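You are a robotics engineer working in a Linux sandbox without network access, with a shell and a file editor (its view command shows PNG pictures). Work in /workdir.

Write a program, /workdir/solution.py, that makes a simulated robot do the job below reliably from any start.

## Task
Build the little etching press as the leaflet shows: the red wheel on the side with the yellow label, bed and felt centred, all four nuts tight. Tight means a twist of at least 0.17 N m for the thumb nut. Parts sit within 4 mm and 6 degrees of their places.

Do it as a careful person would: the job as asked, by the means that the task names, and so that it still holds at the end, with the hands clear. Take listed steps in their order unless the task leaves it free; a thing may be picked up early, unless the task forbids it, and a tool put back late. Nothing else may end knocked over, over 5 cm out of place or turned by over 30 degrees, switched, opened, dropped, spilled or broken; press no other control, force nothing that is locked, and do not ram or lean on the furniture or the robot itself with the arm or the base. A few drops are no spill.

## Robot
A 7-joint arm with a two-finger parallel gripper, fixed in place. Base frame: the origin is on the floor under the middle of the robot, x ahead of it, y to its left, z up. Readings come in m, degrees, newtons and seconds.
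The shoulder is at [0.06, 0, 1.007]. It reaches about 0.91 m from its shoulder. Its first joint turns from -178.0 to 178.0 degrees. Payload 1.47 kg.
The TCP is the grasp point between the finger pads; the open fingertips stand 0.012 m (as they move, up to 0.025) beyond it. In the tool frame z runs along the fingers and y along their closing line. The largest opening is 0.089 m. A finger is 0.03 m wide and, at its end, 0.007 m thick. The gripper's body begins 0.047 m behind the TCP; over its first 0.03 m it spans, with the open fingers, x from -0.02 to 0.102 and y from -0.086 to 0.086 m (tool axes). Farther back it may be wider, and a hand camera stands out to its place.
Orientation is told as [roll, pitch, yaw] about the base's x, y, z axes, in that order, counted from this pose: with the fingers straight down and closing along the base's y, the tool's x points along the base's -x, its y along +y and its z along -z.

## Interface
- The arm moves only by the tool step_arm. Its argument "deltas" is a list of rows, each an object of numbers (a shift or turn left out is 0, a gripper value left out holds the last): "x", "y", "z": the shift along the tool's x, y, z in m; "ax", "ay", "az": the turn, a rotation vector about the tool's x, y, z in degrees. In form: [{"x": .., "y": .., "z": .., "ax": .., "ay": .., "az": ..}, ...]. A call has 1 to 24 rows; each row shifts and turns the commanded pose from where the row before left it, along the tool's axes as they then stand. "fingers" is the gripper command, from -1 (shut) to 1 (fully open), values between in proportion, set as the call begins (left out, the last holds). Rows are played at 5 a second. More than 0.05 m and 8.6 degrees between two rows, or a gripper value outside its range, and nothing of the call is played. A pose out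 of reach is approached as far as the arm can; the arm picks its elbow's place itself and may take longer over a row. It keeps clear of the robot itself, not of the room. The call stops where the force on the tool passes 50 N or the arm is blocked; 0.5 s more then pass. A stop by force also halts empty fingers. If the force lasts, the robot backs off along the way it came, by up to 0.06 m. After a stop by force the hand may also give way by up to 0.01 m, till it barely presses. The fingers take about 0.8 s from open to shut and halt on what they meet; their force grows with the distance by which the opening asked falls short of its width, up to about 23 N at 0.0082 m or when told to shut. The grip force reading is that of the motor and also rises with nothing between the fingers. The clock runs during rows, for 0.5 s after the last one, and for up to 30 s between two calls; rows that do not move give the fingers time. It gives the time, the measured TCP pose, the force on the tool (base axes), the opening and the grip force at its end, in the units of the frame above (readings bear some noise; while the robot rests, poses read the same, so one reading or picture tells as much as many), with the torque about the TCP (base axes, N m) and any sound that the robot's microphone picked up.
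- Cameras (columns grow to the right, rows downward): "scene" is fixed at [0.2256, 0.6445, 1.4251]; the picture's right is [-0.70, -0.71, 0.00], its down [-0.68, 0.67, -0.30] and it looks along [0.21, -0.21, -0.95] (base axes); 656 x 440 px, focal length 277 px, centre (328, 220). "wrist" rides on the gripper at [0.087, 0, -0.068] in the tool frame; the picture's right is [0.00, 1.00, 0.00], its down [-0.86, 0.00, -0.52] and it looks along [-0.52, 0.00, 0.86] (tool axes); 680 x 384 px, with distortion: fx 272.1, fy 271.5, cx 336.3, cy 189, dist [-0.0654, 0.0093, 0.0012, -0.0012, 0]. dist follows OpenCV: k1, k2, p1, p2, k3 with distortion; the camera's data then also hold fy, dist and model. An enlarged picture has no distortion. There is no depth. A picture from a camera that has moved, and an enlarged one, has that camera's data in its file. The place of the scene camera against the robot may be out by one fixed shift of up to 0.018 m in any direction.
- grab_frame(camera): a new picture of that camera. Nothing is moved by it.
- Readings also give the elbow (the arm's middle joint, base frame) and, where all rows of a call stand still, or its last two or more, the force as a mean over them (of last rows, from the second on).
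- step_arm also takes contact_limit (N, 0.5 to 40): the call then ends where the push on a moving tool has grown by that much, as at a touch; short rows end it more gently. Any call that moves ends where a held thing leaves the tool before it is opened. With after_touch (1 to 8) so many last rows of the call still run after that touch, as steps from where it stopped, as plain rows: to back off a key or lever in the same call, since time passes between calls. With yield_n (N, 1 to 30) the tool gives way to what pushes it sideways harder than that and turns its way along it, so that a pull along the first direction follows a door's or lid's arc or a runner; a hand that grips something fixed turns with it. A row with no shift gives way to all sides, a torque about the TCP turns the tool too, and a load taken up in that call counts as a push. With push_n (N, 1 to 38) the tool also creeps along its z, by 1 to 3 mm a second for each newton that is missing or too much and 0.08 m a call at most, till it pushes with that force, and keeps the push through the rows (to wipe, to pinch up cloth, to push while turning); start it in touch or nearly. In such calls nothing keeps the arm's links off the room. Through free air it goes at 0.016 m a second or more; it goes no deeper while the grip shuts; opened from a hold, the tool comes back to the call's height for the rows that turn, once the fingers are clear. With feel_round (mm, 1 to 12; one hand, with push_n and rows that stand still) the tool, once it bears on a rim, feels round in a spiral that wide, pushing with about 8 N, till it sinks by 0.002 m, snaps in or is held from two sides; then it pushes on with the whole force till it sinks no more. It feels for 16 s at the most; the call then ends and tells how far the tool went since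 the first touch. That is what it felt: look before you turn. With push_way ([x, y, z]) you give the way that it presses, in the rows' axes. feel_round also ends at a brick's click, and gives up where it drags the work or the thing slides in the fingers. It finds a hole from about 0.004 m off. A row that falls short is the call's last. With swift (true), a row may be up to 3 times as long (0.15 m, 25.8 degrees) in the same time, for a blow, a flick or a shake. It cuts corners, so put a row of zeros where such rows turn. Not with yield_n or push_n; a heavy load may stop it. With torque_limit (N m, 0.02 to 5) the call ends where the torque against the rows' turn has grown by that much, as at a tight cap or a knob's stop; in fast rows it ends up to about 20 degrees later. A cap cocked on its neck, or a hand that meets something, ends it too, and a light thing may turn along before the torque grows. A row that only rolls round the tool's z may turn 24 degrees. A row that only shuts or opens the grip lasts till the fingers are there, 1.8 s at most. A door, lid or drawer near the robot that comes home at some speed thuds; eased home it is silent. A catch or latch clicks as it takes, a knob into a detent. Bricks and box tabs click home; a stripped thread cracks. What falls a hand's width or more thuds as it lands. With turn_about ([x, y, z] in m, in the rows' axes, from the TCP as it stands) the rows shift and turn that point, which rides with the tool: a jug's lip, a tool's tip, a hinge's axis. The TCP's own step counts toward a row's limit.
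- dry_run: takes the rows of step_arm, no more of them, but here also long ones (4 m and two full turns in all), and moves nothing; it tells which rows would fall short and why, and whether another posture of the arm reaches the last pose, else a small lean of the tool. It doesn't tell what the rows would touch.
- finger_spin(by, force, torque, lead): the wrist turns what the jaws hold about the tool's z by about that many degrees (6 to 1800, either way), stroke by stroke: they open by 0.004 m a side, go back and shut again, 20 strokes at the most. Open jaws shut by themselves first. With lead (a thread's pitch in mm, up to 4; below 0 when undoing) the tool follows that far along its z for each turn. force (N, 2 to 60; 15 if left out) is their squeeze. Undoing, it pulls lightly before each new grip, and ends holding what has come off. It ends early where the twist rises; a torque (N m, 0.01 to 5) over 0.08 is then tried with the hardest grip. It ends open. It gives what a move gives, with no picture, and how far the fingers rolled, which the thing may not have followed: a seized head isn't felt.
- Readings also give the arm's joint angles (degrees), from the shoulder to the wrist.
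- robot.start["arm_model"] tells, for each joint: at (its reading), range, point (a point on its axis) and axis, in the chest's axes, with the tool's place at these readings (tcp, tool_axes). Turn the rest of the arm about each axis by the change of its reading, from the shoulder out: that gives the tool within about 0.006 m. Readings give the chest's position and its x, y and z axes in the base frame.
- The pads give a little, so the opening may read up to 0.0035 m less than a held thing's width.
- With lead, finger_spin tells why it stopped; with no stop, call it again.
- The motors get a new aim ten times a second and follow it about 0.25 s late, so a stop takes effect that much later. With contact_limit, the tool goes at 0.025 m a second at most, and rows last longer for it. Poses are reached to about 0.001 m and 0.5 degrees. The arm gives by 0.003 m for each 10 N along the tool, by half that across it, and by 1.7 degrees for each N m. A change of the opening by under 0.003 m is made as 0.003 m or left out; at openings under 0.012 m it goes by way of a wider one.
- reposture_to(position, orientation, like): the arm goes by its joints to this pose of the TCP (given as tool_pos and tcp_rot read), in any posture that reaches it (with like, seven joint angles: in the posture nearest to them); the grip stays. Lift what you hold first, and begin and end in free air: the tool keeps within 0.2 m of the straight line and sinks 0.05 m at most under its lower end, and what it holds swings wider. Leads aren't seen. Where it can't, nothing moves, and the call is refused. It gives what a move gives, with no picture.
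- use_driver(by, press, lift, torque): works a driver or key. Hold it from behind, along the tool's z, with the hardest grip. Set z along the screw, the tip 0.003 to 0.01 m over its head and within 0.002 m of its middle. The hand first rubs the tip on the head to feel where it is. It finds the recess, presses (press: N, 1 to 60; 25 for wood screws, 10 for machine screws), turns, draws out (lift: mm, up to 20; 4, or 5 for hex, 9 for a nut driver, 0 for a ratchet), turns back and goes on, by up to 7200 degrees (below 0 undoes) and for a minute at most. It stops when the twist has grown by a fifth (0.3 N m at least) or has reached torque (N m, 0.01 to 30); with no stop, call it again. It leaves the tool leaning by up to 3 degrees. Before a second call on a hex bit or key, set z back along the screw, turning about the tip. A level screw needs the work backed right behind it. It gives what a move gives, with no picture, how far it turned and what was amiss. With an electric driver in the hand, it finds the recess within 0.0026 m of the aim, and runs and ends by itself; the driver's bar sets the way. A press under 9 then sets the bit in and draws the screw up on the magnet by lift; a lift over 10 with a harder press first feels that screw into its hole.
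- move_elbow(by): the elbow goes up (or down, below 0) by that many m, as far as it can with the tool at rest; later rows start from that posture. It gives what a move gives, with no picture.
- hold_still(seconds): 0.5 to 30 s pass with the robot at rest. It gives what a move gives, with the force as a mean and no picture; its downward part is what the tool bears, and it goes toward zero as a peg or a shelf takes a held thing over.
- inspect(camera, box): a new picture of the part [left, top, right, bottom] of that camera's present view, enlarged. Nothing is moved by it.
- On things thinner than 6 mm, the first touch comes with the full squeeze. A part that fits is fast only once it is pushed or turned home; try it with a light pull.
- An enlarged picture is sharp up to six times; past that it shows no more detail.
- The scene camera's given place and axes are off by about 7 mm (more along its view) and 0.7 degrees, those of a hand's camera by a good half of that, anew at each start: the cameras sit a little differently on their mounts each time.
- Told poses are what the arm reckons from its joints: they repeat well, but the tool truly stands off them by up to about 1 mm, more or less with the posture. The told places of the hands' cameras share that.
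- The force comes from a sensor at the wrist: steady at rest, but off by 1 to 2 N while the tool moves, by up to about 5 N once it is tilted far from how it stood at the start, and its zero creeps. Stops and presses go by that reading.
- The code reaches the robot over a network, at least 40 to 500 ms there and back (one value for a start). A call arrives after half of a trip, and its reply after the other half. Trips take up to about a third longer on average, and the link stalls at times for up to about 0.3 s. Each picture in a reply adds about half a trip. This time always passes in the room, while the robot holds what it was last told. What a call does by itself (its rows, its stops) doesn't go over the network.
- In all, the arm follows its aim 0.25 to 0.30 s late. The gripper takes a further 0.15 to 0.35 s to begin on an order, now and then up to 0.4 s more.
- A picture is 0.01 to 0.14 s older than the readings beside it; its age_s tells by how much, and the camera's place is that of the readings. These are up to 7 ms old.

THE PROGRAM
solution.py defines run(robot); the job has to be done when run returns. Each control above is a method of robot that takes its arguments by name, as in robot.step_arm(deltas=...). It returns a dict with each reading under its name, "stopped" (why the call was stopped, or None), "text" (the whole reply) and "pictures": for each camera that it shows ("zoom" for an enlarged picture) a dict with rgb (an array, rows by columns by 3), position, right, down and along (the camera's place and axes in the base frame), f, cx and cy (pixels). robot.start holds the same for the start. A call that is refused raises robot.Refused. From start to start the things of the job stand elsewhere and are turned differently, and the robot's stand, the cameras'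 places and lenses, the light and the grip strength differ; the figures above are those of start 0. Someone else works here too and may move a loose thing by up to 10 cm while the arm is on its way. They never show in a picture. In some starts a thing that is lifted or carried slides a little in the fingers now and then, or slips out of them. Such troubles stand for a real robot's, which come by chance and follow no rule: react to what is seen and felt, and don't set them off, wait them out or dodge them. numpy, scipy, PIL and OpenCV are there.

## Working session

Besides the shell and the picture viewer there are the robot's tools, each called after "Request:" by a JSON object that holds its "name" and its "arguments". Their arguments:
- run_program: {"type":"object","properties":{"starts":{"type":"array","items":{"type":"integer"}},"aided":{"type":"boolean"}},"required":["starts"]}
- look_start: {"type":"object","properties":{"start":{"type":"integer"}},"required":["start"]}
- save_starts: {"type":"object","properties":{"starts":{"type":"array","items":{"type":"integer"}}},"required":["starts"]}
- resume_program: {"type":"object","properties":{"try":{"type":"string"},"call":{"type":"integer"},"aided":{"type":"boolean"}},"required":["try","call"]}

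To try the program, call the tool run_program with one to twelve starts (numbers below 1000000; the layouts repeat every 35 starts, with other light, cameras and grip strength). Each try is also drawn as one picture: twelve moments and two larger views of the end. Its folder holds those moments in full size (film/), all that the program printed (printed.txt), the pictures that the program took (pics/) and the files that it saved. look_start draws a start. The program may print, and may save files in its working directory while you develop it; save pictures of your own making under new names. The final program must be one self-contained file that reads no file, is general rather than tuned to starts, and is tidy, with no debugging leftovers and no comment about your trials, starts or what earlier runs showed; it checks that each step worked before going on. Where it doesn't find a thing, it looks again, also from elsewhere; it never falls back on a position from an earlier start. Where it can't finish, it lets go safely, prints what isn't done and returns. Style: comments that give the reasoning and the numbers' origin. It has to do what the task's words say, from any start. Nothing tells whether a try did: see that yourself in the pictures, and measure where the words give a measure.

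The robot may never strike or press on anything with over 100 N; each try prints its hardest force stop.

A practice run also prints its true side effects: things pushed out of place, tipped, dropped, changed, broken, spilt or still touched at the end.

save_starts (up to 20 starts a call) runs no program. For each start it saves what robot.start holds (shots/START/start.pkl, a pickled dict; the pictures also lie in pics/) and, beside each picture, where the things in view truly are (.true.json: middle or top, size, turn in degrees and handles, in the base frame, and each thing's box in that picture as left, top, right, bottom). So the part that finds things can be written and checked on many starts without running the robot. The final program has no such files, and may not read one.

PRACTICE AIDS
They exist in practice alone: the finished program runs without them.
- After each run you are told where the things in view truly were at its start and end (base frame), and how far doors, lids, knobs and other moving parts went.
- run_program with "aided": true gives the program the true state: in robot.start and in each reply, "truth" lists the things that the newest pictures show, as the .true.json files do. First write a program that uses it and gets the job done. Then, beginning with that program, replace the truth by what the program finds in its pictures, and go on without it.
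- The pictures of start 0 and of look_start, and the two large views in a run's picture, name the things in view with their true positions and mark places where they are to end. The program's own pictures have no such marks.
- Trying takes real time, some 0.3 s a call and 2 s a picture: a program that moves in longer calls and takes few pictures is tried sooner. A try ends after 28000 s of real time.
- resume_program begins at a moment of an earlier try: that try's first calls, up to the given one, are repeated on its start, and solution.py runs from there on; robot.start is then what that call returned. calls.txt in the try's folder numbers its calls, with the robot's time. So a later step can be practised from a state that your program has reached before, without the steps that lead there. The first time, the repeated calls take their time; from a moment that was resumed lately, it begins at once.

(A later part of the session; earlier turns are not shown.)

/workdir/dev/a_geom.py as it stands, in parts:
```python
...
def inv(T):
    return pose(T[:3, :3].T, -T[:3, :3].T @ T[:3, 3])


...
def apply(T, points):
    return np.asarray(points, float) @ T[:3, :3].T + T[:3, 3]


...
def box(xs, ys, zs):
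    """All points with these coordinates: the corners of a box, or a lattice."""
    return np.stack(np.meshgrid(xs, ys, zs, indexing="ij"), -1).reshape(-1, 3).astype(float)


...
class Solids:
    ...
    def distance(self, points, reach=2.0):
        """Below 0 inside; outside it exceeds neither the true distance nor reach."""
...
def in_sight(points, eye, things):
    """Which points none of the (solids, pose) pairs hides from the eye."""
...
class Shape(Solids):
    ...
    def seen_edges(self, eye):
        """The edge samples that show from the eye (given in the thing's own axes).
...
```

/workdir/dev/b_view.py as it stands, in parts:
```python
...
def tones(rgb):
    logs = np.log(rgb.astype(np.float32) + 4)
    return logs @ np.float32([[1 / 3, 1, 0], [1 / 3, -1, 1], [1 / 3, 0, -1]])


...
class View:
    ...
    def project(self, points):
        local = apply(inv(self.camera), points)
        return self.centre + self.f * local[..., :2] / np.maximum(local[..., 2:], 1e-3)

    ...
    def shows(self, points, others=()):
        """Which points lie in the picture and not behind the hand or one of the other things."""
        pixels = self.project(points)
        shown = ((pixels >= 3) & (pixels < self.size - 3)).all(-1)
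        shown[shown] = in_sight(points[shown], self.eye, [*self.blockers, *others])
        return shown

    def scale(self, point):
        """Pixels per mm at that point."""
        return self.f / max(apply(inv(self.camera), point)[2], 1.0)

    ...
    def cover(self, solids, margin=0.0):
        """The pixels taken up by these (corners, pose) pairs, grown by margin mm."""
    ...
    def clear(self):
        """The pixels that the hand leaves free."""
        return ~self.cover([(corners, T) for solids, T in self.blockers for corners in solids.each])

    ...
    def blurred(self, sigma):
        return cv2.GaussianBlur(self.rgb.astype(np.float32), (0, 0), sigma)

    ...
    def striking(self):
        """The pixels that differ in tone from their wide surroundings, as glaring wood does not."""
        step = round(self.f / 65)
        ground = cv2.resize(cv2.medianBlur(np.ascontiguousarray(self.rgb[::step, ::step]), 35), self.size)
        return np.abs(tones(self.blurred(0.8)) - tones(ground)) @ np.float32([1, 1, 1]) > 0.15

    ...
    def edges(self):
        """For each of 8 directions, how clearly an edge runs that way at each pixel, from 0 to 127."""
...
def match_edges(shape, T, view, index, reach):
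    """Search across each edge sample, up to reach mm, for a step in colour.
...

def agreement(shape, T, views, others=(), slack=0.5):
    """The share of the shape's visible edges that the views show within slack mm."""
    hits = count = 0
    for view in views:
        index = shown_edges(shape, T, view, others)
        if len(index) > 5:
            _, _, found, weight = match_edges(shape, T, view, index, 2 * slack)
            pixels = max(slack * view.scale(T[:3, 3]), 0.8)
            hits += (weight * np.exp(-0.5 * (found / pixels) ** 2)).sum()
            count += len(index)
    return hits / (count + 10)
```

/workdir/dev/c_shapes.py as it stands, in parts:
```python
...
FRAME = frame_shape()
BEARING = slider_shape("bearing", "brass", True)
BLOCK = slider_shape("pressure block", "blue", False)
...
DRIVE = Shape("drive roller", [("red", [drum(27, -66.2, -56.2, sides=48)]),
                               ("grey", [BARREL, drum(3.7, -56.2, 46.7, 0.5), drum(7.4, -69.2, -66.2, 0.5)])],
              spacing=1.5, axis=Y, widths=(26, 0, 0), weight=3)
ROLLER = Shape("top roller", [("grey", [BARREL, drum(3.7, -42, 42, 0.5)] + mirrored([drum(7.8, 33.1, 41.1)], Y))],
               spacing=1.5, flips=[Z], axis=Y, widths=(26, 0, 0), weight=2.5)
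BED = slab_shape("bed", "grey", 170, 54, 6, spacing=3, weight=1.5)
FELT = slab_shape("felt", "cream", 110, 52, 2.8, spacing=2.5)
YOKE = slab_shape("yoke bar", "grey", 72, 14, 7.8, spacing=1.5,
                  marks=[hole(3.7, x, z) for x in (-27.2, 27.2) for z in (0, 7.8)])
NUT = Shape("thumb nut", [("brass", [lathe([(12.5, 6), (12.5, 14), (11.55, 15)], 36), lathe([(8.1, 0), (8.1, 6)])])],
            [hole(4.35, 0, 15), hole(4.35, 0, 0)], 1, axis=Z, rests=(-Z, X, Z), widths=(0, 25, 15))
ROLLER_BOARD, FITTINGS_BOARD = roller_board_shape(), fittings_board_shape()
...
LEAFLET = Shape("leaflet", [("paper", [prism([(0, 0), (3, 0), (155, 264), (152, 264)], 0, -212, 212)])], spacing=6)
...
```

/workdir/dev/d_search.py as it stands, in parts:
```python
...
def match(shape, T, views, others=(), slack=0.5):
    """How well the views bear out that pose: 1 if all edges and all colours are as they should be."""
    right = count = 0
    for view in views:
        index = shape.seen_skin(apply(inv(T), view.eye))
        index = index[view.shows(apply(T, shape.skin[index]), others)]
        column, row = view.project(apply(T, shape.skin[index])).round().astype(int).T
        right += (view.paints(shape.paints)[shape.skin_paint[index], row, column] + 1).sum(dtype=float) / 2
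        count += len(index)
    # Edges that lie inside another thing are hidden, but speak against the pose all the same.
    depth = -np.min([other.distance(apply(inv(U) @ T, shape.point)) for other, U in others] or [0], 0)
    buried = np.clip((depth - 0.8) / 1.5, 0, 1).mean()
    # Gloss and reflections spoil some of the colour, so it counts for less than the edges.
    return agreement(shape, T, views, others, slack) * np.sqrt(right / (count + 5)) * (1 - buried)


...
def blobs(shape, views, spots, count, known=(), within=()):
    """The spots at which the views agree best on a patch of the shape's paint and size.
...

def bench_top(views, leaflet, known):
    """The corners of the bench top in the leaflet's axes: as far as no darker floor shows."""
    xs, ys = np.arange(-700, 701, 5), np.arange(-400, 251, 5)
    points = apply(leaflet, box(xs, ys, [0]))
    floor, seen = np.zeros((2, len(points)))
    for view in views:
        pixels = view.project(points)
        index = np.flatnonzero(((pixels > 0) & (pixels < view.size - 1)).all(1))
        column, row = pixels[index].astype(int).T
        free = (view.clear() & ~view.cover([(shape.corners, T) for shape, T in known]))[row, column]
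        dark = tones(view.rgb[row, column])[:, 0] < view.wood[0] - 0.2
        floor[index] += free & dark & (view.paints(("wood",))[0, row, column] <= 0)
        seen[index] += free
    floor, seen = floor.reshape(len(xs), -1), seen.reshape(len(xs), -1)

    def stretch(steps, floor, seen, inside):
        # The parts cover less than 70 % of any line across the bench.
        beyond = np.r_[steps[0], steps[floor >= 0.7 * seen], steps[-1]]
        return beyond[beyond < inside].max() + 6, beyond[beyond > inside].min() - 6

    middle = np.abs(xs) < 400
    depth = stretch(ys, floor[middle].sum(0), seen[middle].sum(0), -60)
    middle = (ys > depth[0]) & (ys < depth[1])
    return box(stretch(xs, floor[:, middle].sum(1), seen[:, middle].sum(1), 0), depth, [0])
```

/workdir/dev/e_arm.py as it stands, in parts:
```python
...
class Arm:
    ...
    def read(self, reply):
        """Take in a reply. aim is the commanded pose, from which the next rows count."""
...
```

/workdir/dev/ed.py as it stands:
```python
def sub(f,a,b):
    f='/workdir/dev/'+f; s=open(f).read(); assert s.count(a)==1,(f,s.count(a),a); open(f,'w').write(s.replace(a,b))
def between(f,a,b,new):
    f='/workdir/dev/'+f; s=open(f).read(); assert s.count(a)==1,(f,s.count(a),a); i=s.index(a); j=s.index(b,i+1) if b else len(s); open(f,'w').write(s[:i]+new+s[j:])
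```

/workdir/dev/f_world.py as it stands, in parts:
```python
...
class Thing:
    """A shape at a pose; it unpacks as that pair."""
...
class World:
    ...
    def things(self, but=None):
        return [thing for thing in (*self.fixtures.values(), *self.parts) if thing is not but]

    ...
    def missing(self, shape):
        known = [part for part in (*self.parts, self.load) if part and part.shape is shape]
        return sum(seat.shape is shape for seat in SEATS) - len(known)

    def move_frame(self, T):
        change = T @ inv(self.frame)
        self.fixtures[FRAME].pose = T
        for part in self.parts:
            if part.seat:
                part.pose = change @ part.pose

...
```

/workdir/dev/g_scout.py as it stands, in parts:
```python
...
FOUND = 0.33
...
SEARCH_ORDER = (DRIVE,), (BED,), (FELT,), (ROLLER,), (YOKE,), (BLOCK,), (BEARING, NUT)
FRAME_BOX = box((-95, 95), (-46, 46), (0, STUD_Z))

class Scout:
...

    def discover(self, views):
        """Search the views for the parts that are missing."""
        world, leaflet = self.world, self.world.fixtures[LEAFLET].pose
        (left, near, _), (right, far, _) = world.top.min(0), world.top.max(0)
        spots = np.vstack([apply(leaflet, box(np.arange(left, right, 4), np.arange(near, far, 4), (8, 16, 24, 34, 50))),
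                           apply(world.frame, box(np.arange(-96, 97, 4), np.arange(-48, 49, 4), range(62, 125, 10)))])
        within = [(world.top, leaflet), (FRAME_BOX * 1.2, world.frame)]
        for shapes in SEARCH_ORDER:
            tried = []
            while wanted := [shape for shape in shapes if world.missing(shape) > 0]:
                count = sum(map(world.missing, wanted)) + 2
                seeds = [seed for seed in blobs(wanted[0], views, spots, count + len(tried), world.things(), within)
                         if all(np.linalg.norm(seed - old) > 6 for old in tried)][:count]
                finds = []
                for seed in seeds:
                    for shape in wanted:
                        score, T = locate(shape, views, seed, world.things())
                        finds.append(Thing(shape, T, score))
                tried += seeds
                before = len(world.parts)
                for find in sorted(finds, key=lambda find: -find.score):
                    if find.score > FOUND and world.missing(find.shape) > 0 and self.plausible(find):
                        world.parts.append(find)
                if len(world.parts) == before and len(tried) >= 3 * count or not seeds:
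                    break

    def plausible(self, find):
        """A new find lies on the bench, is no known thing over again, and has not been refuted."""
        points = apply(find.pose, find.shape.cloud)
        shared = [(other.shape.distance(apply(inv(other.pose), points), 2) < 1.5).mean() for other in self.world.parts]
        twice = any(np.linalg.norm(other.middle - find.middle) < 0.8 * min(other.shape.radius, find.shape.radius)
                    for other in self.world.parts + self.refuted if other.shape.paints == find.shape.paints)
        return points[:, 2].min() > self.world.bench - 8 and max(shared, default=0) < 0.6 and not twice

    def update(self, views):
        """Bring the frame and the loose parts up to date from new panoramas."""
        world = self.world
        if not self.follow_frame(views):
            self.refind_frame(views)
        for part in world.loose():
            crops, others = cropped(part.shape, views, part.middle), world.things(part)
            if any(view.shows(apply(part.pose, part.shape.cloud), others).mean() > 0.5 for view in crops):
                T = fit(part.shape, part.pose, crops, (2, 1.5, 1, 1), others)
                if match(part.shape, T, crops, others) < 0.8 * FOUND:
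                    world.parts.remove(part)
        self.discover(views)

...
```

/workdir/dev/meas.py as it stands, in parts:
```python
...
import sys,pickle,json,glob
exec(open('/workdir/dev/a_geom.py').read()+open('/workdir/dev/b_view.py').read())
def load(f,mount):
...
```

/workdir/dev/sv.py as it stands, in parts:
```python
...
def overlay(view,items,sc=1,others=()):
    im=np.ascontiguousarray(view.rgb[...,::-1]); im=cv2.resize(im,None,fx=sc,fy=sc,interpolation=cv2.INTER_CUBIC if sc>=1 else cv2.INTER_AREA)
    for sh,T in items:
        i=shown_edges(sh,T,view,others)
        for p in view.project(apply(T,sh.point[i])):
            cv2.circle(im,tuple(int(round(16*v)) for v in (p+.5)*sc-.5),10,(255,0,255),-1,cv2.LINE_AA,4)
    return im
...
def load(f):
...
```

```bash
cd /workdir && ls runs/014_start9 | head -70; sed -n 30,60p runs/014_start9/log.txt | cut -c1-200; grep -v "     play" runs/014_start3/log.txt | cut -c1-200 | tail -42
```

```text
calls.txt
d002_survey.pkl
d003_ex_bearing.pkl
d004_hand_bearing.pkl
d005_ex_bearing.pkl
d006_ex_bearing.pkl
d007_hand_bearing.pkl
d008_ex_bearing.pkl
d009_ex_driveroller.pkl
d010_mishap.pkl
d011_update.pkl
d012_ex_driveroller.pkl
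d013_mishap.pkl
d014_update.pkl
d015_ex_driveroller.pkl
d016_mishap.pkl
d017_update.pkl
d018_ex_driveroller.pkl
d019_mishap.pkl
d020_update.pkl
d021_ex_driveroller.pkl
d022_mishap.pkl
d023_update.pkl
d024_mishap.pkl
d025_mishap.pkl
d026_mishap.pkl
d027_update.pkl
film
film.png
log.txt
o001_frame.jpg
o002_survey.jpg
o003_ex_bearing.jpg
o004_hand_bearing.jpg
o005_ex_bearing.jpg
o006_ex_bearing.jpg
o007_hand_bearing.jpg
o008_ex_bearing.jpg
o009_ex_driveroller.jpg
o010_mishap.jpg
o011_update.jpg
o012_ex_driveroller.jpg
o013_mishap.jpg
o014_update.jpg
o015_ex_driveroller.jpg
o016_mishap.jpg
o017_update.jpg
o018_ex_driveroller.jpg
o019_mishap.jpg
o020_update.jpg
o021_ex_driveroller.jpg
o022_mishap.jpg
o023_update.jpg
o024_mishap.jpg
o025_mishap.jpg
o026_mishap.jpg
o027_update.jpg
pics
printed.txt
solution.py
   193   examine bearing 0.74 moved [ 0.2  0.6 -0.6] F[209.8 -58.1   6.8] up[ 0. -0.  1.] yaw 176.4 err [ 0.8 -1.  -0.3] true tilt 0 yaw -45.0 frame [0. 0. 0.] -0.00 pic 6
   193   plan bearing 2 c3.9 w17 tip[-0.   0.   8.3] lean 0 0 lift 12
   217   grip 16.8 off [ 0.1  -0.83 -0.18] F [ 0.3 -0.1  0.3] j [ 39.4  25.    2.  117.   -1.2  38.1  87.4]
   232   in hand [-0.03  0.07 -1.04] [0.15 0.41 0.06] 0.73 err [-0.8 -0.5  0.2] true tilt 0 yaw 139.0 goal [-0.3  -0.06 -0.  ] pic 7
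   245      play 1.5  F [-1.5  2.9  1.1] M [0.1  0.06 0.  ] F[ -1.2 -36.9  34.2] up[ 0. -0.  1.] yaw 0.0
   245   lowered, left 0.7
   253 == seat 1 bearing 2 cpu 115
   267   examine bearing 0.72 moved [ 0.2 -0.5 -0.5] F[  0.2 -37.3  21.2] up[ 0. -0.  1.] yaw -179.9 err [ 0.3 -1.2 -0.1] true tilt 0 yaw 139.0 frame [ 0.22  0.08 -0.17] -0.03 pic 8
   267 == seat 2 drive roller 1 cpu 117
   281   examine drive roller 0.61 moved [0.2 0.4 0.6] F[-157.7  -48.3   37.5] up[-0.9   0.03  0.43] yaw -3.9 err [ 0.8 -1.3  0.1] true tilt 1 yaw -43.0 frame [0. 0. 0.] -0.00 pic 9
   281   plan drive roller 24 c2.6 w26 tip[ 0.   0.5 -4.7] lean 8 7 lift 0
   298      play 4 stopped in row 10: the force on the tool changed by as much  F [0.4 0.  0.7] M [ 0.    0.04 -0.01] F[-157.8  -53.3   69.8] up[ 0.    0.14 -0.99] yaw 88.0
   298 MISHAP in grip : the fingers met something beside the drive roller
   318     update top roller 0.61 [463. 545. 775.] up [-0.99  0.13  0.09]
   318     missing [] pic 11
   318 == seat 2 drive roller 2 cpu 129
   341   examine drive roller 0.67 moved [-0.3 -0.2  0.4] F[-157.6  -48.2   38.2] up[ 0.55 -0.06  0.83] yaw -0.4 err [ 0.5 -0.6 -0.5] true tilt 3 yaw -43.0 frame [0. 0. 0.] -0.00 pic 12
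   341   plan drive roller 24 c2.3 w26 tip[ 0.  -0.1 -6.5] lean 3 0 lift 0
   353      play 1.5 stopped in row 4: the force on the tool changed by as much a F [ 0.4 -0.4  1. ] M [ 0.06  0.05 -0.02] F[-157.1  -48.9   66.7] up[-0.01  0.05 -1.  ] yaw 87.8
   353 MISHAP in grip : the fingers met something beside the drive roller
   374     missing [] pic 14
   374 == seat 2 drive roller 3 cpu 133
   389   examine drive roller 0.67 moved [-0.2 -0.1  0.3] F[-157.5  -48.5   38.9] up[ 0.59 -0.08  0.8 ] yaw 0.9 err [ 0.3 -0.7 -0.2] true tilt 4 yaw -43.0 frame [0. 0. 0.] -0.00 pic 15
   389   plan drive roller 24 c2.2 w26 tip[ 0.  -0.1 -6.5] lean 4 0 lift 0
   400      play 4 stopped in row 11: the force on the tool changed by as much  F [0.6 0.1 0.6] M [-0.01  0.09 -0.02] F[-158.4  -50.5   68.5] up[ 0.    0.08 -1.  ] yaw 87.8
   400 MISHAP in grip : the fingers met something beside the drive roller
   419     missing [] pic 17
   419 == seat 2 drive roller 4 cpu 137
   433   examine drive roller 0.63 moved [-0.3 -0.1  0. ] F[-157.9  -48.7   38.8] up[-0.25  0.08 -0.97] yaw 178.9 err [ 0.1 -0.8 -0.2] true tilt 4 yaw -43.0 frame [0. 0. 0.] -0.00 pic 18
   433   plan drive roller 24 c2.2 w26 tip[ 0.  -0.1 -6.5] lean 4 0 lift 0
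   444      play 4 stopped in row 11: the force on the tool changed by as much  F [ 0.5 -0.1  0.4] M [ 0.02  0.06 -0.02] F[-157.7  -50.9   68. ] up[ 0.    0.07 -1.  ] yaw 87.5
  1048   plan yoke bar 12 None
  1048   plan yoke bar 12 None
  1048   plan yoke bar 12 None
  1048 MISHAP in clear_away : no way was found to take the yoke bar
  1076     missing [] pic 45
  1076 == seat 9 yoke bar 5 cpu 176
  1089   examine yoke bar 0.67 moved [-0.1  0.1  0. ] F[225.7  29.2  18.2] up[-0.44 -0.48 -0.76] yaw 138.0 err [-0.8  0.7 -1.1] true tilt 41 yaw -92.0 frame [0. 0. 0.] -0.00 pic 46
  1089   plan yoke bar 4 None
  1089   clear away yoke bar
  1089   plan yoke bar 4 None
  1089   plan yoke bar 4 None
  1089   plan yoke bar 12 None
  1089   plan yoke bar 12 None
  1089   plan yoke bar 12 None
  1089   plan yoke bar 12 None
  1089   plan yoke bar 12 None
  1089   plan yoke bar 12 None
  1089 MISHAP in clear_away : no way was found to take the yoke bar
  1115     missing [] pic 48
  1115 == seat 9 yoke bar 6 cpu 183
  1131   examine yoke bar 0.67 moved [ 0.   0.1 -0. ] F[225.5  29.6  18.2] up[-0.44 -0.49 -0.76] yaw 138.1 err [-0.8  0.7 -1.1] true tilt 41 yaw -92.0 frame [0. 0. 0.] 0.00 pic 49
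  1131 MISHAP in advance : what was taken for the yoke bar may be something else
  1153     update yoke bar 0.42 [389. 525. 746.] up [ 0.  0. -1.]
  1153     missing [] pic 51
  1153 == seat 9 yoke bar 7 cpu 199
  1176   examine yoke bar 0.77 moved [-13.7  18.5  -0.6] F[-88.8  80.6   1.8] up[0.   0.01 1.  ] yaw 6.3 err [-23.6  95.5 -91.3] true tilt 0 yaw -50.0 frame [0. 0. 0.] 0.00 pic 52
  1176   plan yoke bar 4 None
  1176   clear away yoke bar
  1176   plan yoke bar 4 None
  1176   plan yoke bar 4 None
  1176   plan yoke bar 12 None
  1176   plan yoke bar 12 None
  1176   plan yoke bar 12 None
  1176   plan yoke bar 12 None
  1176   plan yoke bar 12 None
  1176   plan yoke bar 12 None
  1176 MISHAP in clear_away : no way was found to take the yoke bar
  1210     missing [] pic 54
  1224   slab bed F[ 1.6 -0.1 52. ] up[ 0. -0. -1.] yaw -179.8 err [-0.9  0.4 -1.1] true tilt 0 yaw -50.0
  1224   slab felt F[-1.5 -0.  52.4] up[ 0.   -0.01  1.  ] yaw -0.1 err [-0.9 -0.1 -0.4] true tilt 0 yaw 130.0
  1227 ABORT
  1227 END cpu 208 MB 424
```

View /workdir/runs/014_start9/o002_survey.jpg

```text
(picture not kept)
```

```bash
cd /workdir && ls runs/014_start3/o0{3[5-9],4,5}*; python3 -c "
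import cv2,numpy as np
a=[cv2.imread('runs/014_start3/'+n) for n in ('o046_ex_yokebar.jpg','o052_ex_yokebar.jpg')]
cv2.imwrite('m.png',np.vstack(a))"
```

```text
runs/014_start3/o035_mishap.jpg
runs/014_start3/o036_update.jpg
runs/014_start3/o037_ex_yokebar.jpg
runs/014_start3/o038_mishap.jpg
runs/014_start3/o039_update.jpg
runs/014_start3/o040_ex_yokebar.jpg
runs/014_start3/o041_mishap.jpg
runs/014_start3/o042_update.jpg
runs/014_start3/o043_ex_yokebar.jpg
runs/014_start3/o044_mishap.jpg
runs/014_start3/o045_update.jpg
runs/014_start3/o046_ex_yokebar.jpg
runs/014_start3/o047_mishap.jpg
runs/014_start3/o048_update.jpg
runs/014_start3/o049_ex_yokebar.jpg
runs/014_start3/o050_mishap.jpg
runs/014_start3/o051_update.jpg
runs/014_start3/o052_ex_yokebar.jpg
runs/014_start3/o053_mishap.jpg
runs/014_start3/o054_update.jpg
runs/014_start3/o055_slabs.jpg
```

View /workdir/m.png

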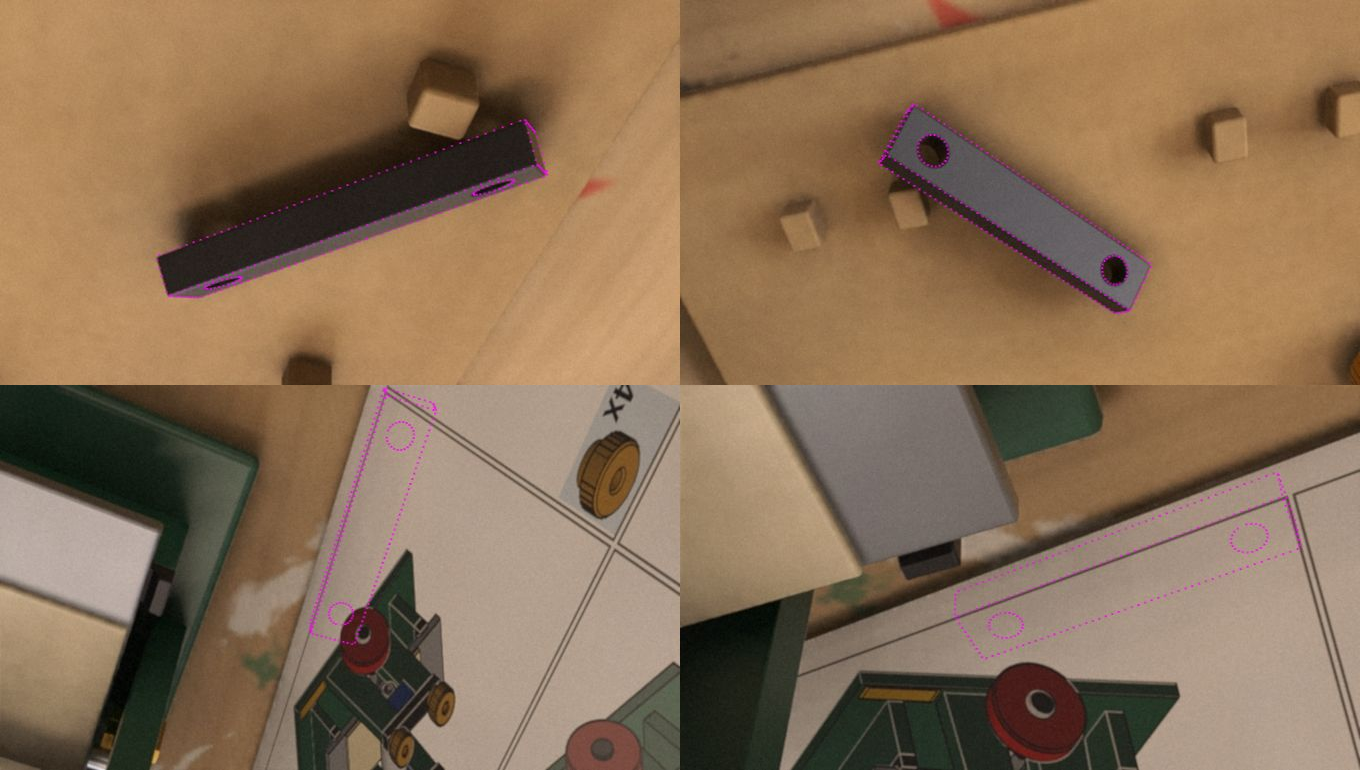

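```bash
cd /workdir && ls runs; ls runs/*/survey.pkl runs/*/d002_survey.pkl; cat dev/t14.py; du -sh runs; df -h . | tail -1; tail -22 runs/014_start9/calls.txt | cut -c1-150; grep -h "spin 90" runs/014*/log.txt | cut -c1-260
```

```text
002_start0
003_start16
004_start11
005_start11
006_start11
007_start10
007_start9
008_start0
008_start1
008_start10
008_start13
008_start2
008_start3
008_start4
008_start5
008_start6
008_start7
008_start8
008_start9
009_start0
010_start0
012_start0
012_start10
012_start11
012_start12
012_start15
013_start0
014_start1
014_start13
014_start14
014_start17
014_start3
014_start6
014_start9
runs/007_start10/survey.pkl
runs/007_start9/survey.pkl
runs/008_start0/survey.pkl
runs/008_start1/survey.pkl
runs/008_start10/survey.pkl
runs/008_start13/survey.pkl
runs/008_start2/survey.pkl
runs/008_start3/survey.pkl
runs/008_start4/survey.pkl
runs/008_start5/survey.pkl
runs/008_start6/survey.pkl
runs/008_start7/survey.pkl
runs/008_start8/survey.pkl
runs/008_start9/survey.pkl
runs/012_start0/d002_survey.pkl
runs/012_start10/d002_survey.pkl
runs/012_start11/d002_survey.pkl
runs/012_start15/d002_survey.pkl
runs/014_start1/d002_survey.pkl
runs/014_start13/d002_survey.pkl
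runs/014_start14/d002_survey.pkl
runs/014_start17/d002_survey.pkl
runs/014_start3/d002_survey.pkl
runs/014_start6/d002_survey.pkl
runs/014_start9/d002_survey.pkl
exec(open('/workdir/dev/sv.py').read())
import resource,cProfile,pstats
rss=lambda: resource.getrusage(resource.RUSAGE_SELF).ru_maxrss//1024
print('import',rss(),time.process_time())
D,V,b=load('runs/012_start%s/d002*'%sys.argv[1]); w=b.world; w.parts=[]; del w.fixtures[ROLLER_BOARD],w.fixtures[FITTINGS_BOARD]
print('load',rss())
w.top=bench_top(V,w.fixtures[LEAFLET].pose,w.things()); print('top',rss(),w.top.min(0),w.top.max(0))
pr=cProfile.Profile(); pr.enable()
b.scout.discover(V); print('discover',rss(),time.process_time(),[(p.shape.name,round(p.score,2)) for p in w.parts])
b.scout.find_boards(V); print('boards',rss(),time.process_time())
pr.disable(); pstats.Stats(pr).sort_stats('tottime').print_stats(14)
1.7G	runs
/dev/vda        252G  3.2G   79G   4% /
324 570.6 s step_arm
325 570.8 s inspect
326 571.1 s inspect
327 571.4 s inspect
328 571.7 s inspect
329 572.0 s inspect
330 572.3 s inspect
331 576.2 s step_arm
332 576.4 s inspect
333 576.7 s inspect
334 577.0 s inspect
335 577.4 s inspect
336 577.7 s inspect
337 578.0 s inspect
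338 581.9 s step_arm
339 582.2 s inspect
340 582.5 s inspect
341 582.8 s inspect
342 583.1 s inspect
343 583.4 s inspect
344 583.7 s inspect
345 591.8 s step_arm
  1965    spin 90 the twist at the wrist rose to the torque asked for F[ 27.9  36.6 129.5] up[-0. -0. -1.] yaw -176.2 [ 29.6  29.9  35.2  99.1 -19.7  57.4 -68.3] ['fingers rolled: 1.0']
  2016    spin 90 the twist at the wrist rose to the torque asked for F[-26.9 -37.6 130.1] up[-0. -0. -1.] yaw -175.7 [ 32.7  19.   37.  113.8 -14.2  51.6 -63.9] ['fingers rolled: 1.0']
  2061    spin 90 the twist at the wrist rose to the torque asked for F[ 26.7 -37.5 130.1] up[-0.  0. -1.] yaw -7.6 [ 49.5  12.9  12.3 118.   -3.5  49.4 114.9] ['fingers rolled: 1.0']
  2106    spin 90 the twist at the wrist rose to the torque asked for F[-27.3  37.1 130.3] up[-0.01 -0.   -1.  ] yaw 164.1 [ 36.5  32.5  34.3  94.8 -20.3  59.  -43.4] ['fingers rolled: 1.0']
  2099    spin 90 the twist at the wrist rose to the torque asked for F[ 26.6  36.5 130. ] up[-0.  0. -1.] yaw -7.1 [ 47.8  37.1  17.3  82.7 -11.6  62.4  27.2] ['fingers rolled: 1.0']
  2148    spin 90 the twist at the wrist rose to the torque asked for F[-28.  -37.5 129.2] up[ 0.  0. -1.] yaw -2.7 [ 37.5  23.7  19.2 103.8  -9.3  54.   16.2] ['fingers rolled: 0.0']
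  2194    spin 90 the twist at the wrist rose to the torque asked for F[ 26.8 -37.2 129.9] up[ 0. -0. -1.] yaw -2.9 [ 40.3  33.9  17.4  87.8 -11.1  59.8  16.3] ['fingers rolled: 1.0']
  2244    spin 90 the twist at the wrist rose to the torque asked for F[-26.8  36.6 130. ] up[ 0.  0. -1.] yaw 3.7 [ 43.9  26.7  20.9  99.6 -10.9  55.6  17.9] ['fingers rolled: 0.0']
  1970    spin 90 the twist at the wrist rose to the torque asked for F[ 26.7  37.2 129.7] up[ 0.  0. -1.] yaw -14.4 [47.2 50.7 -0.6 57.9  0.4 71.3 86.9] ['fingers rolled: 10.0']
  2017    spin 90 the twist at the wrist rose to the torque asked for F[-27.5 -37.1 129.6] up[-0.  0. -1.] yaw -172.6 [ 24.6  34.1  31.5  91.5 -19.4  60.  -99.9] ['fingers rolled: 0.0']
  2063    spin 90 the twist at the wrist rose to the torque asked for F[ 27.  -37.1 130. ] up[-0.  0. -1.] yaw 175.9 [ 21.6  37.   30.5  86.7 -20.1  61.6 -93.4] ['fingers rolled: 0.0']
  2113    spin 90 the twist at the wrist rose to the torque asked for F[-26.7  37.2 129.4] up[-0.  0. -1.] yaw -23.6 [ 51.7  46.4  -1.   65.2   1.   68.3 100.1] ['fingers rolled: 21.0']
  2160    spin 90 the twist at the wrist rose to the torque asked for F[ 26.4  38.  129.8] up[-0. -0. -1.] yaw -22.9 [ 48.4  23.6   2.7 102.4  -1.2  54.1 119.1] ['fingers rolled: 1.0']
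  2205    spin 90 the twist at the wrist rose to the torque asked for F[-26.5 -36.8 130.1] up[ 0.  0. -1.] yaw -4.0 [ 53.   12.1   5.  118.9  -1.4  49.  107.3] ['fingers rolled: 1.0']
  2252    spin 90 the twist at the wrist rose to the torque asked for F[ 26.  -36.4 130.2] up[-0.  0. -1.] yaw -1.6 [ 49.3  10.6   2.4 120.8  -0.1  48.6  97.7] ['fingers rolled: 10.0']
  2297    spin 90 the twist at the wrist rose to the torque asked for F[-27.1  37.5 129.9] up[ 0.  0. -1.] yaw 162.7 [ 34.3  27.1  25.6 100.1 -13.7  55.9 -52.9] ['fingers rolled: 17.0']
```

```bash
cd /workdir && cat > dev/t18.py <<'E'
exec(open('/workdir/dev/sv.py').read())
np.set_printoptions(suppress=True,precision=2,linewidth=200)
for f in sorted(glob.glob('runs/01[24]*/d002_survey.pkl')):
    D,V,b=load(f); w=b.world; L=w.fixtures[LEAFLET].pose
    top=bench_top(V,L,[w.fixtures[FRAME],w.fixtures[LEAFLET]])
    print(f,top.min(0)[:2],top.max(0)[:2],'wood',D['wood'], 'frame',(inv(L)@w.frame)[:2,3],'shoulder',apply(inv(L),b.arm.shoulder)[:2])
D,V,b=load('runs/014_start1/d002*'); w=b.world
def tone_at(p):
    for v in V:
        c,r=v.project(np.array(p,float)).round().astype(int)
        if 0<=c<2000 and 0<=r<760: print('   ',tones(v.blurred(2.0)[r,c])-v.wood, v.striking()[r,c])
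print('yoke 1');tone_at((512,375,765));print();tone_at((587,300,765))
D,V,b=load('runs/014_start9/d002*'); print('felt 9'); tone_at((107,634,798))
print([t for t in D['truth'] if 'felt' in t['name']])
E
python3 dev/t18.py
```

```text
runs/012_start0/d002_survey.pkl [-559. -274.] [694.  89.] wood [4.97 0.29 0.38] frame [ -15.67 -118.24] shoulder [ 129.41 -694.46]
runs/012_start10/d002_survey.pkl [-559. -274.] [554.  94.] wood [4.65 0.23 0.42] frame [ -1.97 -77.16] shoulder [ 186.7  -525.58]
runs/012_start11/d002_survey.pkl [-584. -279.] [534.  79.] wood [4.6  0.25 0.41] frame [ -32.56 -137.29] shoulder [  92.19 -547.5 ]
runs/012_start15/d002_survey.pkl [-559. -274.] [559.  84.] wood [5.05 0.25 0.4 ] frame [   2.32 -120.63] shoulder [ 129.44 -593.53]
runs/014_start1/d002_survey.pkl [-694. -369.] [694.  84.] wood [4.82 0.27 0.32] frame [ 28.43 -67.56] shoulder [ 163.76 -637.9 ]
runs/014_start13/d002_survey.pkl [-514. -269.] [599.  84.] wood [4.8  0.25 0.45] frame [ 55.82 -70.43] shoulder [ 224.09 -588.98]
runs/014_start14/d002_survey.pkl [-554. -274.] [694.  79.] wood [5.07 0.21 0.38] frame [   5.37 -116.62] shoulder [ 139.65 -693.3 ]
runs/014_start17/d002_survey.pkl [-574. -279.] [539.  84.] wood [5.02 0.25 0.43] frame [ -21.79 -107.71] shoulder [   9.65 -749.39]
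runs/014_start3/d002_survey.pkl [-544. -279.] [569.  74.] wood [4.84 0.25 0.36] frame [ 15.59 -78.49] shoulder [  86.92 -598.38]
runs/014_start6/d002_survey.pkl [-574. -274.] [544.  74.] wood [4.72 0.22 0.38] frame [-16.88 -67.49] shoulder [  61.19 -590.59]
runs/014_start9/d002_survey.pkl [-459. -279.] [664. 104.] wood [4.63 0.29 0.48] frame [108.78 -84.67] shoulder [ 292.3  -645.35]
yoke 1
    [-0.98 -0.09 -0.25] True
    [-0.6  -0.11 -0.24] True
    [-0.   -0.15 -0.3 ] True

    [-0.78 -0.11 -0.26] True
    [-0.29 -0.16 -0.28] True
    [ 0.31 -0.17 -0.3 ] True
felt 9
    [-0.08 -0.1  -0.18] True
    [-0.16 -0.12 -0.21] True
    [ 0.39 -0.1  -0.12] True
    [ 0.24 -0.1  -0.11] True
[{'name': 'felt pad', 'centre': [0.107, 0.634, 0.798], 'size': [0.11, 0.052, 0.003], 'yaw': 133.0, 'tilt': 120, 'foot_top_z': [0.748, 0.847]}]
```

```bash
cd /workdir && python3 - <<'E'
exec(open('dev/ed.py').read())
between('d_search.py','def bench_top(',None,'''def bench_top(views, leaflet, known):
    """The corners of the bench top in the leaflet's axes, as far as 150 mm behind its foot.

    Each edge runs along one of those axes, and is where the pictures turn darker most clearly.
    """
    xs, ys = np.arange(-750, 751, 5), np.arange(-450, 1, 5)
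    points = apply(leaflet, box(xs, ys, [0]))
    light = np.ma.masked_all((len(views), len(points)))
    for values, view in zip(light, views):
        pixels = view.project(points)
        index = np.flatnonzero(((pixels > 0) & (pixels < view.size - 1)).all(1))
        column, row = pixels[index].astype(int).T
        free = (view.clear() & ~view.cover([(shape.corners, T) for shape, T in known]))[row, column]
        values[index[free]] = tones(view.rgb[row, column])[free, 0]
    light = light.reshape(len(views), len(xs), len(ys))

    def edge(steps, light):
        """steps run outward along the last axis. Where no edge shows, the last of them is taken."""
        drops = (light[..., :-3] - light[..., 3:]).reshape(-1, len(steps) - 3)
        drop = np.ma.median(drops, 0).filled(0) * (drops.count(0) > 15)
        return steps[np.argmax(drop > 0.6 * drop.max()) + 2] if drop.max() > 0.15 else steps[-1]

    near = edge(ys[ys < -150][::-1], light[:, np.abs(xs) < 400][..., ys < -150][..., ::-1])
    light = light[..., ys > near + 10].transpose(0, 2, 1)
    left, right = edge(xs[xs < -300][::-1], light[..., xs < -300][..., ::-1]), edge(xs[xs > 300], light[..., xs > 300])
    return box((left, right), (near, 150), [0])
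''')
E
sed -i '/^D,V,b=load(.runs\/014_start1/,$d' dev/t18.py; python3 dev/t18.py | cut -c1-70
```

```text
runs/012_start0/d002_survey.pkl [-555. -275.] [555. 150.] wood [4.97 0
runs/012_start10/d002_survey.pkl [-555. -365.] [565. 150.] wood [4.65 
runs/012_start11/d002_survey.pkl [-580. -275.] [535. 150.] wood [4.6  
runs/012_start15/d002_survey.pkl [-555. -375.] [555. 150.] wood [5.05 
runs/014_start1/d002_survey.pkl [-520. -265.] [595. 150.] wood [4.82 0
runs/014_start13/d002_survey.pkl [-515. -370.] [600. 150.] wood [4.8  
runs/014_start14/d002_survey.pkl [-550. -275.] [560. 150.] wood [5.07 
runs/014_start17/d002_survey.pkl [-575. -280.] [700. 150.] wood [5.02 
runs/014_start3/d002_survey.pkl [-545. -380.] [570. 150.] wood [4.84 0
runs/014_start6/d002_survey.pkl [-570. -370.] [540. 150.] wood [4.72 0
runs/014_start9/d002_survey.pkl [-445. -345.] [740. 150.] wood [4.63 0
```

```bash
cd /workdir && python3 - <<'E'
exec(open('dev/ed.py').read())
between('d_search.py','def bench_top(',None,'''def bench_top(views, leaflet, known):
    """The corners of the bench top in the leaflet's axes, as far as 150 mm behind its foot.

    Each edge runs along one of those axes, and is the first line, going outward,
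    across which the pictures turn darker or less like wood for most of its length.
    """
    xs, ys = np.arange(-750, 751, 5), np.arange(-450, 1, 5)
    points = apply(leaflet, box(xs, ys, [0]))
    warmth = np.ma.masked_all((len(views), len(points)))
    for values, view in zip(warmth, views):
        pixels = view.project(points)
        index = np.flatnonzero(((pixels > 0) & (pixels < view.size - 1)).all(1))
        column, row = pixels[index].astype(int).T
        free = (view.clear() & ~view.cover([(shape.corners, T) for shape, T in known]))[row, column]
        values[index[free]] = tones(view.rgb[row, column])[free] @ (1, 1, 1)
    warmth = warmth.reshape(len(views), len(xs), len(ys))

    def edge(steps, warmth, outer):
        """The steps run along the last axis. Where no edge shows, the outermost of them is taken."""
        index = np.flatnonzero(outer)[np.argsort(np.abs(steps[outer]))]
        drops = (warmth[..., index[:-3]] - warmth[..., index[3:]]).reshape(-1, len(index) - 3)
        steep = (drops > 0.25).filled(False).sum(0) > 0.75 * drops.count(0) + 4
        if DBG: print(' '.join('%d:%.2f'%(a,b) for a,b in zip(steps[index[3:]],(drops > 0.25).filled(False).sum(0)/(drops.count(0)+4)) if b>0.3))
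        return steps[index[steep.argmax() + 3 if steep.any() else -1]]

    near = edge(ys, warmth[:, np.abs(xs) < 400], ys < -150)
    warmth = warmth[..., ys > near + 10].transpose(0, 2, 1)
    return box((edge(xs, warmth, xs < -300), edge(xs, warmth, xs > 300)), (near, 150), [0])
''')
E
sed -i 's/^np.set_print/DBG=1;np.set_print/' dev/t18.py; python3 dev/t18.py | cut -c1-150 | sed 's/wood.*//'
```

```text
-275:0.32 -280:0.99 -285:0.98 -290:0.94
-560:0.96 -565:0.96 -570:0.96
560:0.96 565:0.96 570:0.96 705:0.66 710:0.69 715:0.69 720:0.69 725:0.67 730:0.47
runs/012_start0/d002_survey.pkl [-560. -280.] [560. 150.] 
-275:0.84 -280:0.97 -285:0.97 -290:0.60 -355:0.31 -360:0.85 -365:0.85 -370:0.85
-560:0.93 -565:0.96 -570:0.96 -575:0.48
560:0.93 565:0.93 570:0.96 700:0.61 705:0.75 710:0.71 715:0.69 720:0.68
runs/012_start10/d002_survey.pkl [-560. -275.] [560. 150.] 
-270:0.34 -275:0.46 -280:0.52 -285:0.54 -290:0.55 -295:0.42 -365:0.43 -370:0.43 -375:0.49 -380:0.47 -385:0.37
-585:0.52 -590:0.71 -595:0.67 -600:0.36
535:0.55 540:0.85 545:0.77 550:0.35 695:0.59 700:0.64 705:0.62 710:0.62 715:0.47
runs/012_start11/d002_survey.pkl [-750. -450.] [540. 150.] 
-275:0.82 -280:0.98 -285:0.98 -290:0.55 -370:0.74 -375:0.71 -380:0.73 -385:0.67 -390:0.71
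-560:0.96 -565:0.96 -570:0.96
560:0.96 565:0.96 570:0.96 700:0.56 705:0.63 710:0.67 715:0.71 720:0.70 725:0.69
runs/012_start15/d002_survey.pkl [-560. -275.] [560. 150.] 
-270:0.84 -275:0.97 -280:0.97 -285:0.35
-520:0.32 -525:0.96 -530:0.96 -535:0.87
595:0.90 600:0.96 605:0.96 610:0.74 715:0.70 720:0.75 725:0.71 730:0.70 735:0.68 740:0.43
runs/014_start1/d002_survey.pkl [-525. -270.] [595. 150.] 
-270:0.58 -275:0.95 -280:0.95 -285:0.79 -360:0.34 -365:0.80 -370:0.79 -375:0.79 -380:0.76 -385:0.40
-515:0.51 -520:0.97 -525:0.96 -530:0.79
605:0.94 610:0.93 615:0.96 715:0.63 720:0.66 725:0.69 730:0.71 735:0.68 740:0.68
runs/014_start13/d002_survey.pkl [-520. -275.] [605. 150.] 
-275:0.40 -280:0.99 -285:0.98 -290:0.86
-355:0.30 -555:0.96 -560:0.96 -565:0.96 -570:0.62
565:0.96 570:0.96 575:0.96 700:0.65 705:0.68 710:0.73 715:0.66 720:0.66
runs/014_start14/d002_survey.pkl [-555. -280.] [565. 150.] 
-280:0.38 -285:0.96 -290:0.95 -295:0.81
-580:0.96 -585:0.96 -590:0.92
540:0.83 545:0.94 550:0.96 555:0.32 690:0.58 695:0.71 700:0.73 705:0.68 710:0.68 715:0.66
runs/014_start17/d002_survey.pkl [-580. -285.] [540. 150.] 
-280:0.55 -285:0.94 -290:0.92 -295:0.54 -365:0.37 -370:0.62 -375:0.76 -380:0.74 -385:0.71 -390:0.35 -395:0.75
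-545:0.44 -550:0.96 -555:0.96 -560:0.82
575:0.96 580:0.96 585:0.96 700:0.33 705:0.66 710:0.75 715:0.71 720:0.70 725:0.71
runs/014_start3/d002_survey.pkl [-550. -285.] [575. 150.] 
-275:0.76 -280:0.97 -285:0.86 -290:0.39 -365:0.60 -370:0.73 -375:0.73 -380:0.67 -395:0.31
-575:0.86 -580:0.96 -585:0.96 -590:0.61
545:0.96 550:0.96 555:0.96 695:0.67 700:0.74 705:0.73 710:0.71 715:0.72
runs/014_start6/d002_survey.pkl [-575. -275.] [545. 150.] 
-280:0.85 -285:0.97 -290:0.97 -350:0.51
-450:0.74 -455:0.96 -460:0.96 -465:0.54
670:0.92 675:0.92 680:0.94 740:0.69 745:0.71 750:0.74
runs/014_start9/d002_survey.pkl [-455. -280.] [670. 150.] 
```

```bash
cd /workdir && python3 - <<'E'
exec(open('dev/ed.py').read())
between('d_search.py','        steep = (drops','    near = edge','''        share = (drops > 0.25).filled(False).sum(0) / (drops.count(0) + 4)
        steep = share > max(0.45, 0.7 * share.max())
        return steps[index[steep.argmax() + 3 if steep.any() else -1]]

''')
# hidden edges count a little against a pose
between('b_view.py','def agreement(',None,'''def agreement(shape, T, views, others=(), slack=0.5, doubt=0.0):
    """The share of the shape's visible edges that the views show within slack mm.

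    An edge that is hidden by another thing, or is out of the picture, counts as doubt of a miss.
    """
    hits = count = 0
    for view in views:
        facing = shape.seen_edges(apply(inv(T), view.eye))
        index = facing[view.shows(apply(T, shape.point[facing]), others)]
        count += doubt * (len(facing) - len(index))
        if len(index) > 5:
            _, _, found, weight = match_edges(shape, T, view, index, 2 * slack)
            pixels = max(slack * view.scale(T[:3, 3]), 0.8)
            hits += (weight * np.exp(-0.5 * (found / pixels) ** 2)).sum()
            count += len(index)
    return hits / (count + 10)
''')
sub('d_search.py','''    # Gloss and reflections spoil some of the colour, so it counts for less than the edges.
    return agreement(shape, T, views, others, slack) *''','''    # Gloss and reflections spoil some of the colour, so it counts for less than the edges.
    # With a little doubt, a pose that hides all but a line or two of the shape cannot score high.
    return agreement(shape, T, views, others, slack, 0.12) *''')
sub('f_world.py','''    def move_frame(self, T):''','''    def on_bench(self, shape, T):
        """Whether a part could lie there: over the bench top, and not behind the leaflet."""
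        leaflet, corners = self.fixtures[LEAFLET].pose, apply(T, shape.corners)
        middle = apply(inv(leaflet) @ T, shape.middle)[:2]
        return ((middle > self.top.min(0)[:2]).all() and (middle < self.top.max(0)[:2]).all()
                and corners[:, 2].min() > self.bench - 8
                and in_sight(corners + 3 * Z, apply(leaflet, (0, -300, 300)), [(LEAFLET, leaflet)]).all())

    def move_frame(self, T):''')
between('g_scout.py','    def discover(','    def update(','''    def discover(self, views):
        """Search the views for the parts that are missing.

        A fair match is taken only after more spots have been tried for a good one.
        """
        world, leaflet = self.world, self.world.fixtures[LEAFLET].pose
        (left, near, _), (right, far, _) = world.top.min(0), world.top.max(0)
        spots = np.vstack([apply(leaflet, box(np.arange(left, right, 4), np.arange(near, far, 4), (8, 16, 24, 34, 50))),
                           apply(world.frame, box(np.arange(-96, 97, 4), np.arange(-48, 49, 4), range(62, 125, 10)))])
        spots = spots[np.linalg.norm(spots - self.arm.shoulder, axis=1) < REACH]
        within = [(world.top, leaflet), (FRAME_BOX * 1.2, world.frame)]
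        for shapes in SEARCH_ORDER:
            tried, finds = [], []
            for enough in (0.48, 0.41, FOUND):
                if not (wanted := [shape for shape in shapes if world.missing(shape) > 0]):
                    break
                count = sum(map(world.missing, wanted)) + 2
                seeds = [seed for seed in blobs(wanted[0], views, spots, count + len(tried), world.things(), within)
                         if all(np.linalg.norm(seed - old) > 6 for old in tried)][:count]
                tried += seeds
                for seed, shape in itertools.product(seeds, wanted):
                    score, T = locate(shape, views, seed, world.things())
                    finds.append(Thing(shape, T, score))
                for find in sorted(finds, key=lambda find: -find.score):
                    if find.score > enough and world.missing(find.shape) > 0 and self.plausible(find):
                        world.parts.append(find)

    def plausible(self, find):
        """A new find lies on the bench, is no known thing over again, and has not been refuted."""
        points = apply(find.pose, find.shape.cloud)
        shared = [(other.shape.distance(apply(inv(other.pose), points), 2) < 1.5).mean() for other in self.world.parts]
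        twice = any(np.linalg.norm(other.middle - find.middle) < 0.8 * min(other.shape.radius, find.shape.radius)
                    for other in self.world.parts + self.refuted if other.shape.paints == find.shape.paints)
        return self.world.on_bench(*find) and max(shared, default=0) < 0.6 and not twice

''')
sub('g_scout.py','''FRAME_BOX = box''','''REACH = 910  # of the arm, from its shoulder
FRAME_BOX = box''')
E
cat > dev/t19.py <<'E'
# benchmark of discover on survey dumps
exec(open('/workdir/dev/sv.py').read())
np.set_printoptions(suppress=True,precision=2,linewidth=200)
AB={DRIVE:'D',BED:'B',FELT:'F',ROLLER:'R',YOKE:'y',BLOCK:'k',BEARING:'b',NUT:'n'}
_loc=locate; ALL=[]
def locate(shape,*a,**k):
    r=_loc(shape,*a,**k); ALL.append(Thing(shape,r[1],r[0])); return r
for pat in sys.argv[1:]:
  for f in sorted(glob.glob(pat)):
    D,V,b=load(f); w=b.world; old=w.parts; w.parts=[]; w.fixtures.pop(ROLLER_BOARD,0),w.fixtures.pop(FITTINGS_BOARD,0); ALL.clear(); t=time.process_time()
    w.top=bench_top(V,w.fixtures[LEAFLET].pose,w.things())
    b.scout.discover(V)
    near=lambda p,L:any(q.shape is p.shape and np.linalg.norm(q.middle-p.middle)<8 for q in L)
    print(f[5:16],' '.join('%s%.0f%s'%(AB[p.shape],100*p.score,'' if near(p,old) else '(NEW %s)'%p.middle.round()) for p in w.parts),'| lost',[AB[p.shape] for p in old if not near(p,w.parts)],
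      '| false',' '.join('%s%.0f'%(AB[p.shape],100*p.score) for p in ALL if p.score>0.28 and not any(np.linalg.norm(q.middle-p.middle)<15 for q in w.parts) and w.on_bench(*p)),'| %d locs %.0fs'%(len(ALL),time.process_time()-t),flush=True)
    cv2.imwrite('/tmp/sv_%s.jpg'%f[5:].split('/')[0],np.vstack([overlay(v,w.things(),0.7,w.things()) for v in V]))
E
(python3 dev/t19.py 'runs/012*/d002_survey.pkl' 'runs/014_start9/d002*' > /tmp/a.txt &  python3 dev/t19.py 'runs/014_start[136]*/d002*' > /tmp/b.txt; wait); cat /tmp/a.txt /tmp/b.txt
```

```text
012_start0/ D49 B44 F65 R45 y59 y54 k55 k49 b60 b57 n52 n51 n49 n49 | lost [] | false B29 | 42 locs 79s
012_start10 D51 B45 F65 R48 y63 y60 k69 k61 b64 n60 b58 n57 n55 n44 | lost [] | false B34 B33 B30 | 45 locs 77s
012_start11 D54 B54 F63 R56 y56 y56 k61 k57 b58 b57 n53 n52 n50 n45(NEW [640. 198. 747.]) | lost ['n'] | false B34 F29 | 39 locs 66s
012_start15 D50 B48 F56 R45 y57 y55 k56(NEW [612. 181. 750.]) k55 b59 b57 n53 n50 n50 n49 | lost [] | false  | 39 locs 64s
014_start9/ D53 B57 F53(NEW [107. 633. 797.]) R46(NEW [107. 639. 760.]) y65 y64 k68 k63 b67 b67 n56 n55 n53 n51 | lost ['F'] | false  | 39 locs 63s
014_start1/ D50 B50 F66 R47 y54(NEW [588. 299. 761.]) y50(NEW [513. 374. 762.]) k58 k49 n59 b56 n53 n51 b50 n46 | lost ['y', 'y'] | false  | 42 locs 76s
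014_start13 D46 B46 F63 R41 y62 y52 k65 k58 n54 b53 n53 b49 n48 n43 | lost [] | false B30 | 49 locs 83s
014_start14 D45 B52 F64 R43 y57 y53 k53 k51 b54 n47 n47 n44 n44 b44 | lost [] | false  | 56 locs 95s
014_start17 D48 B50 F75 R49 y63 y62 k71 k63 b61 n59 b59 n54 n51 n48 | lost [] | false B31 | 42 locs 71s
014_start3/ D43 B43 F53 R46 y60 y56 k67 k62 b58 n57 b54 n51 n47 n45 | lost [] | false  | 49 locs 84s
014_start6/ D54 B55 F62 R50 y59 y56 k58 k49 b60 b55 n51 n51 n51 n50 | lost [] | false  | 36 locs 62s
```

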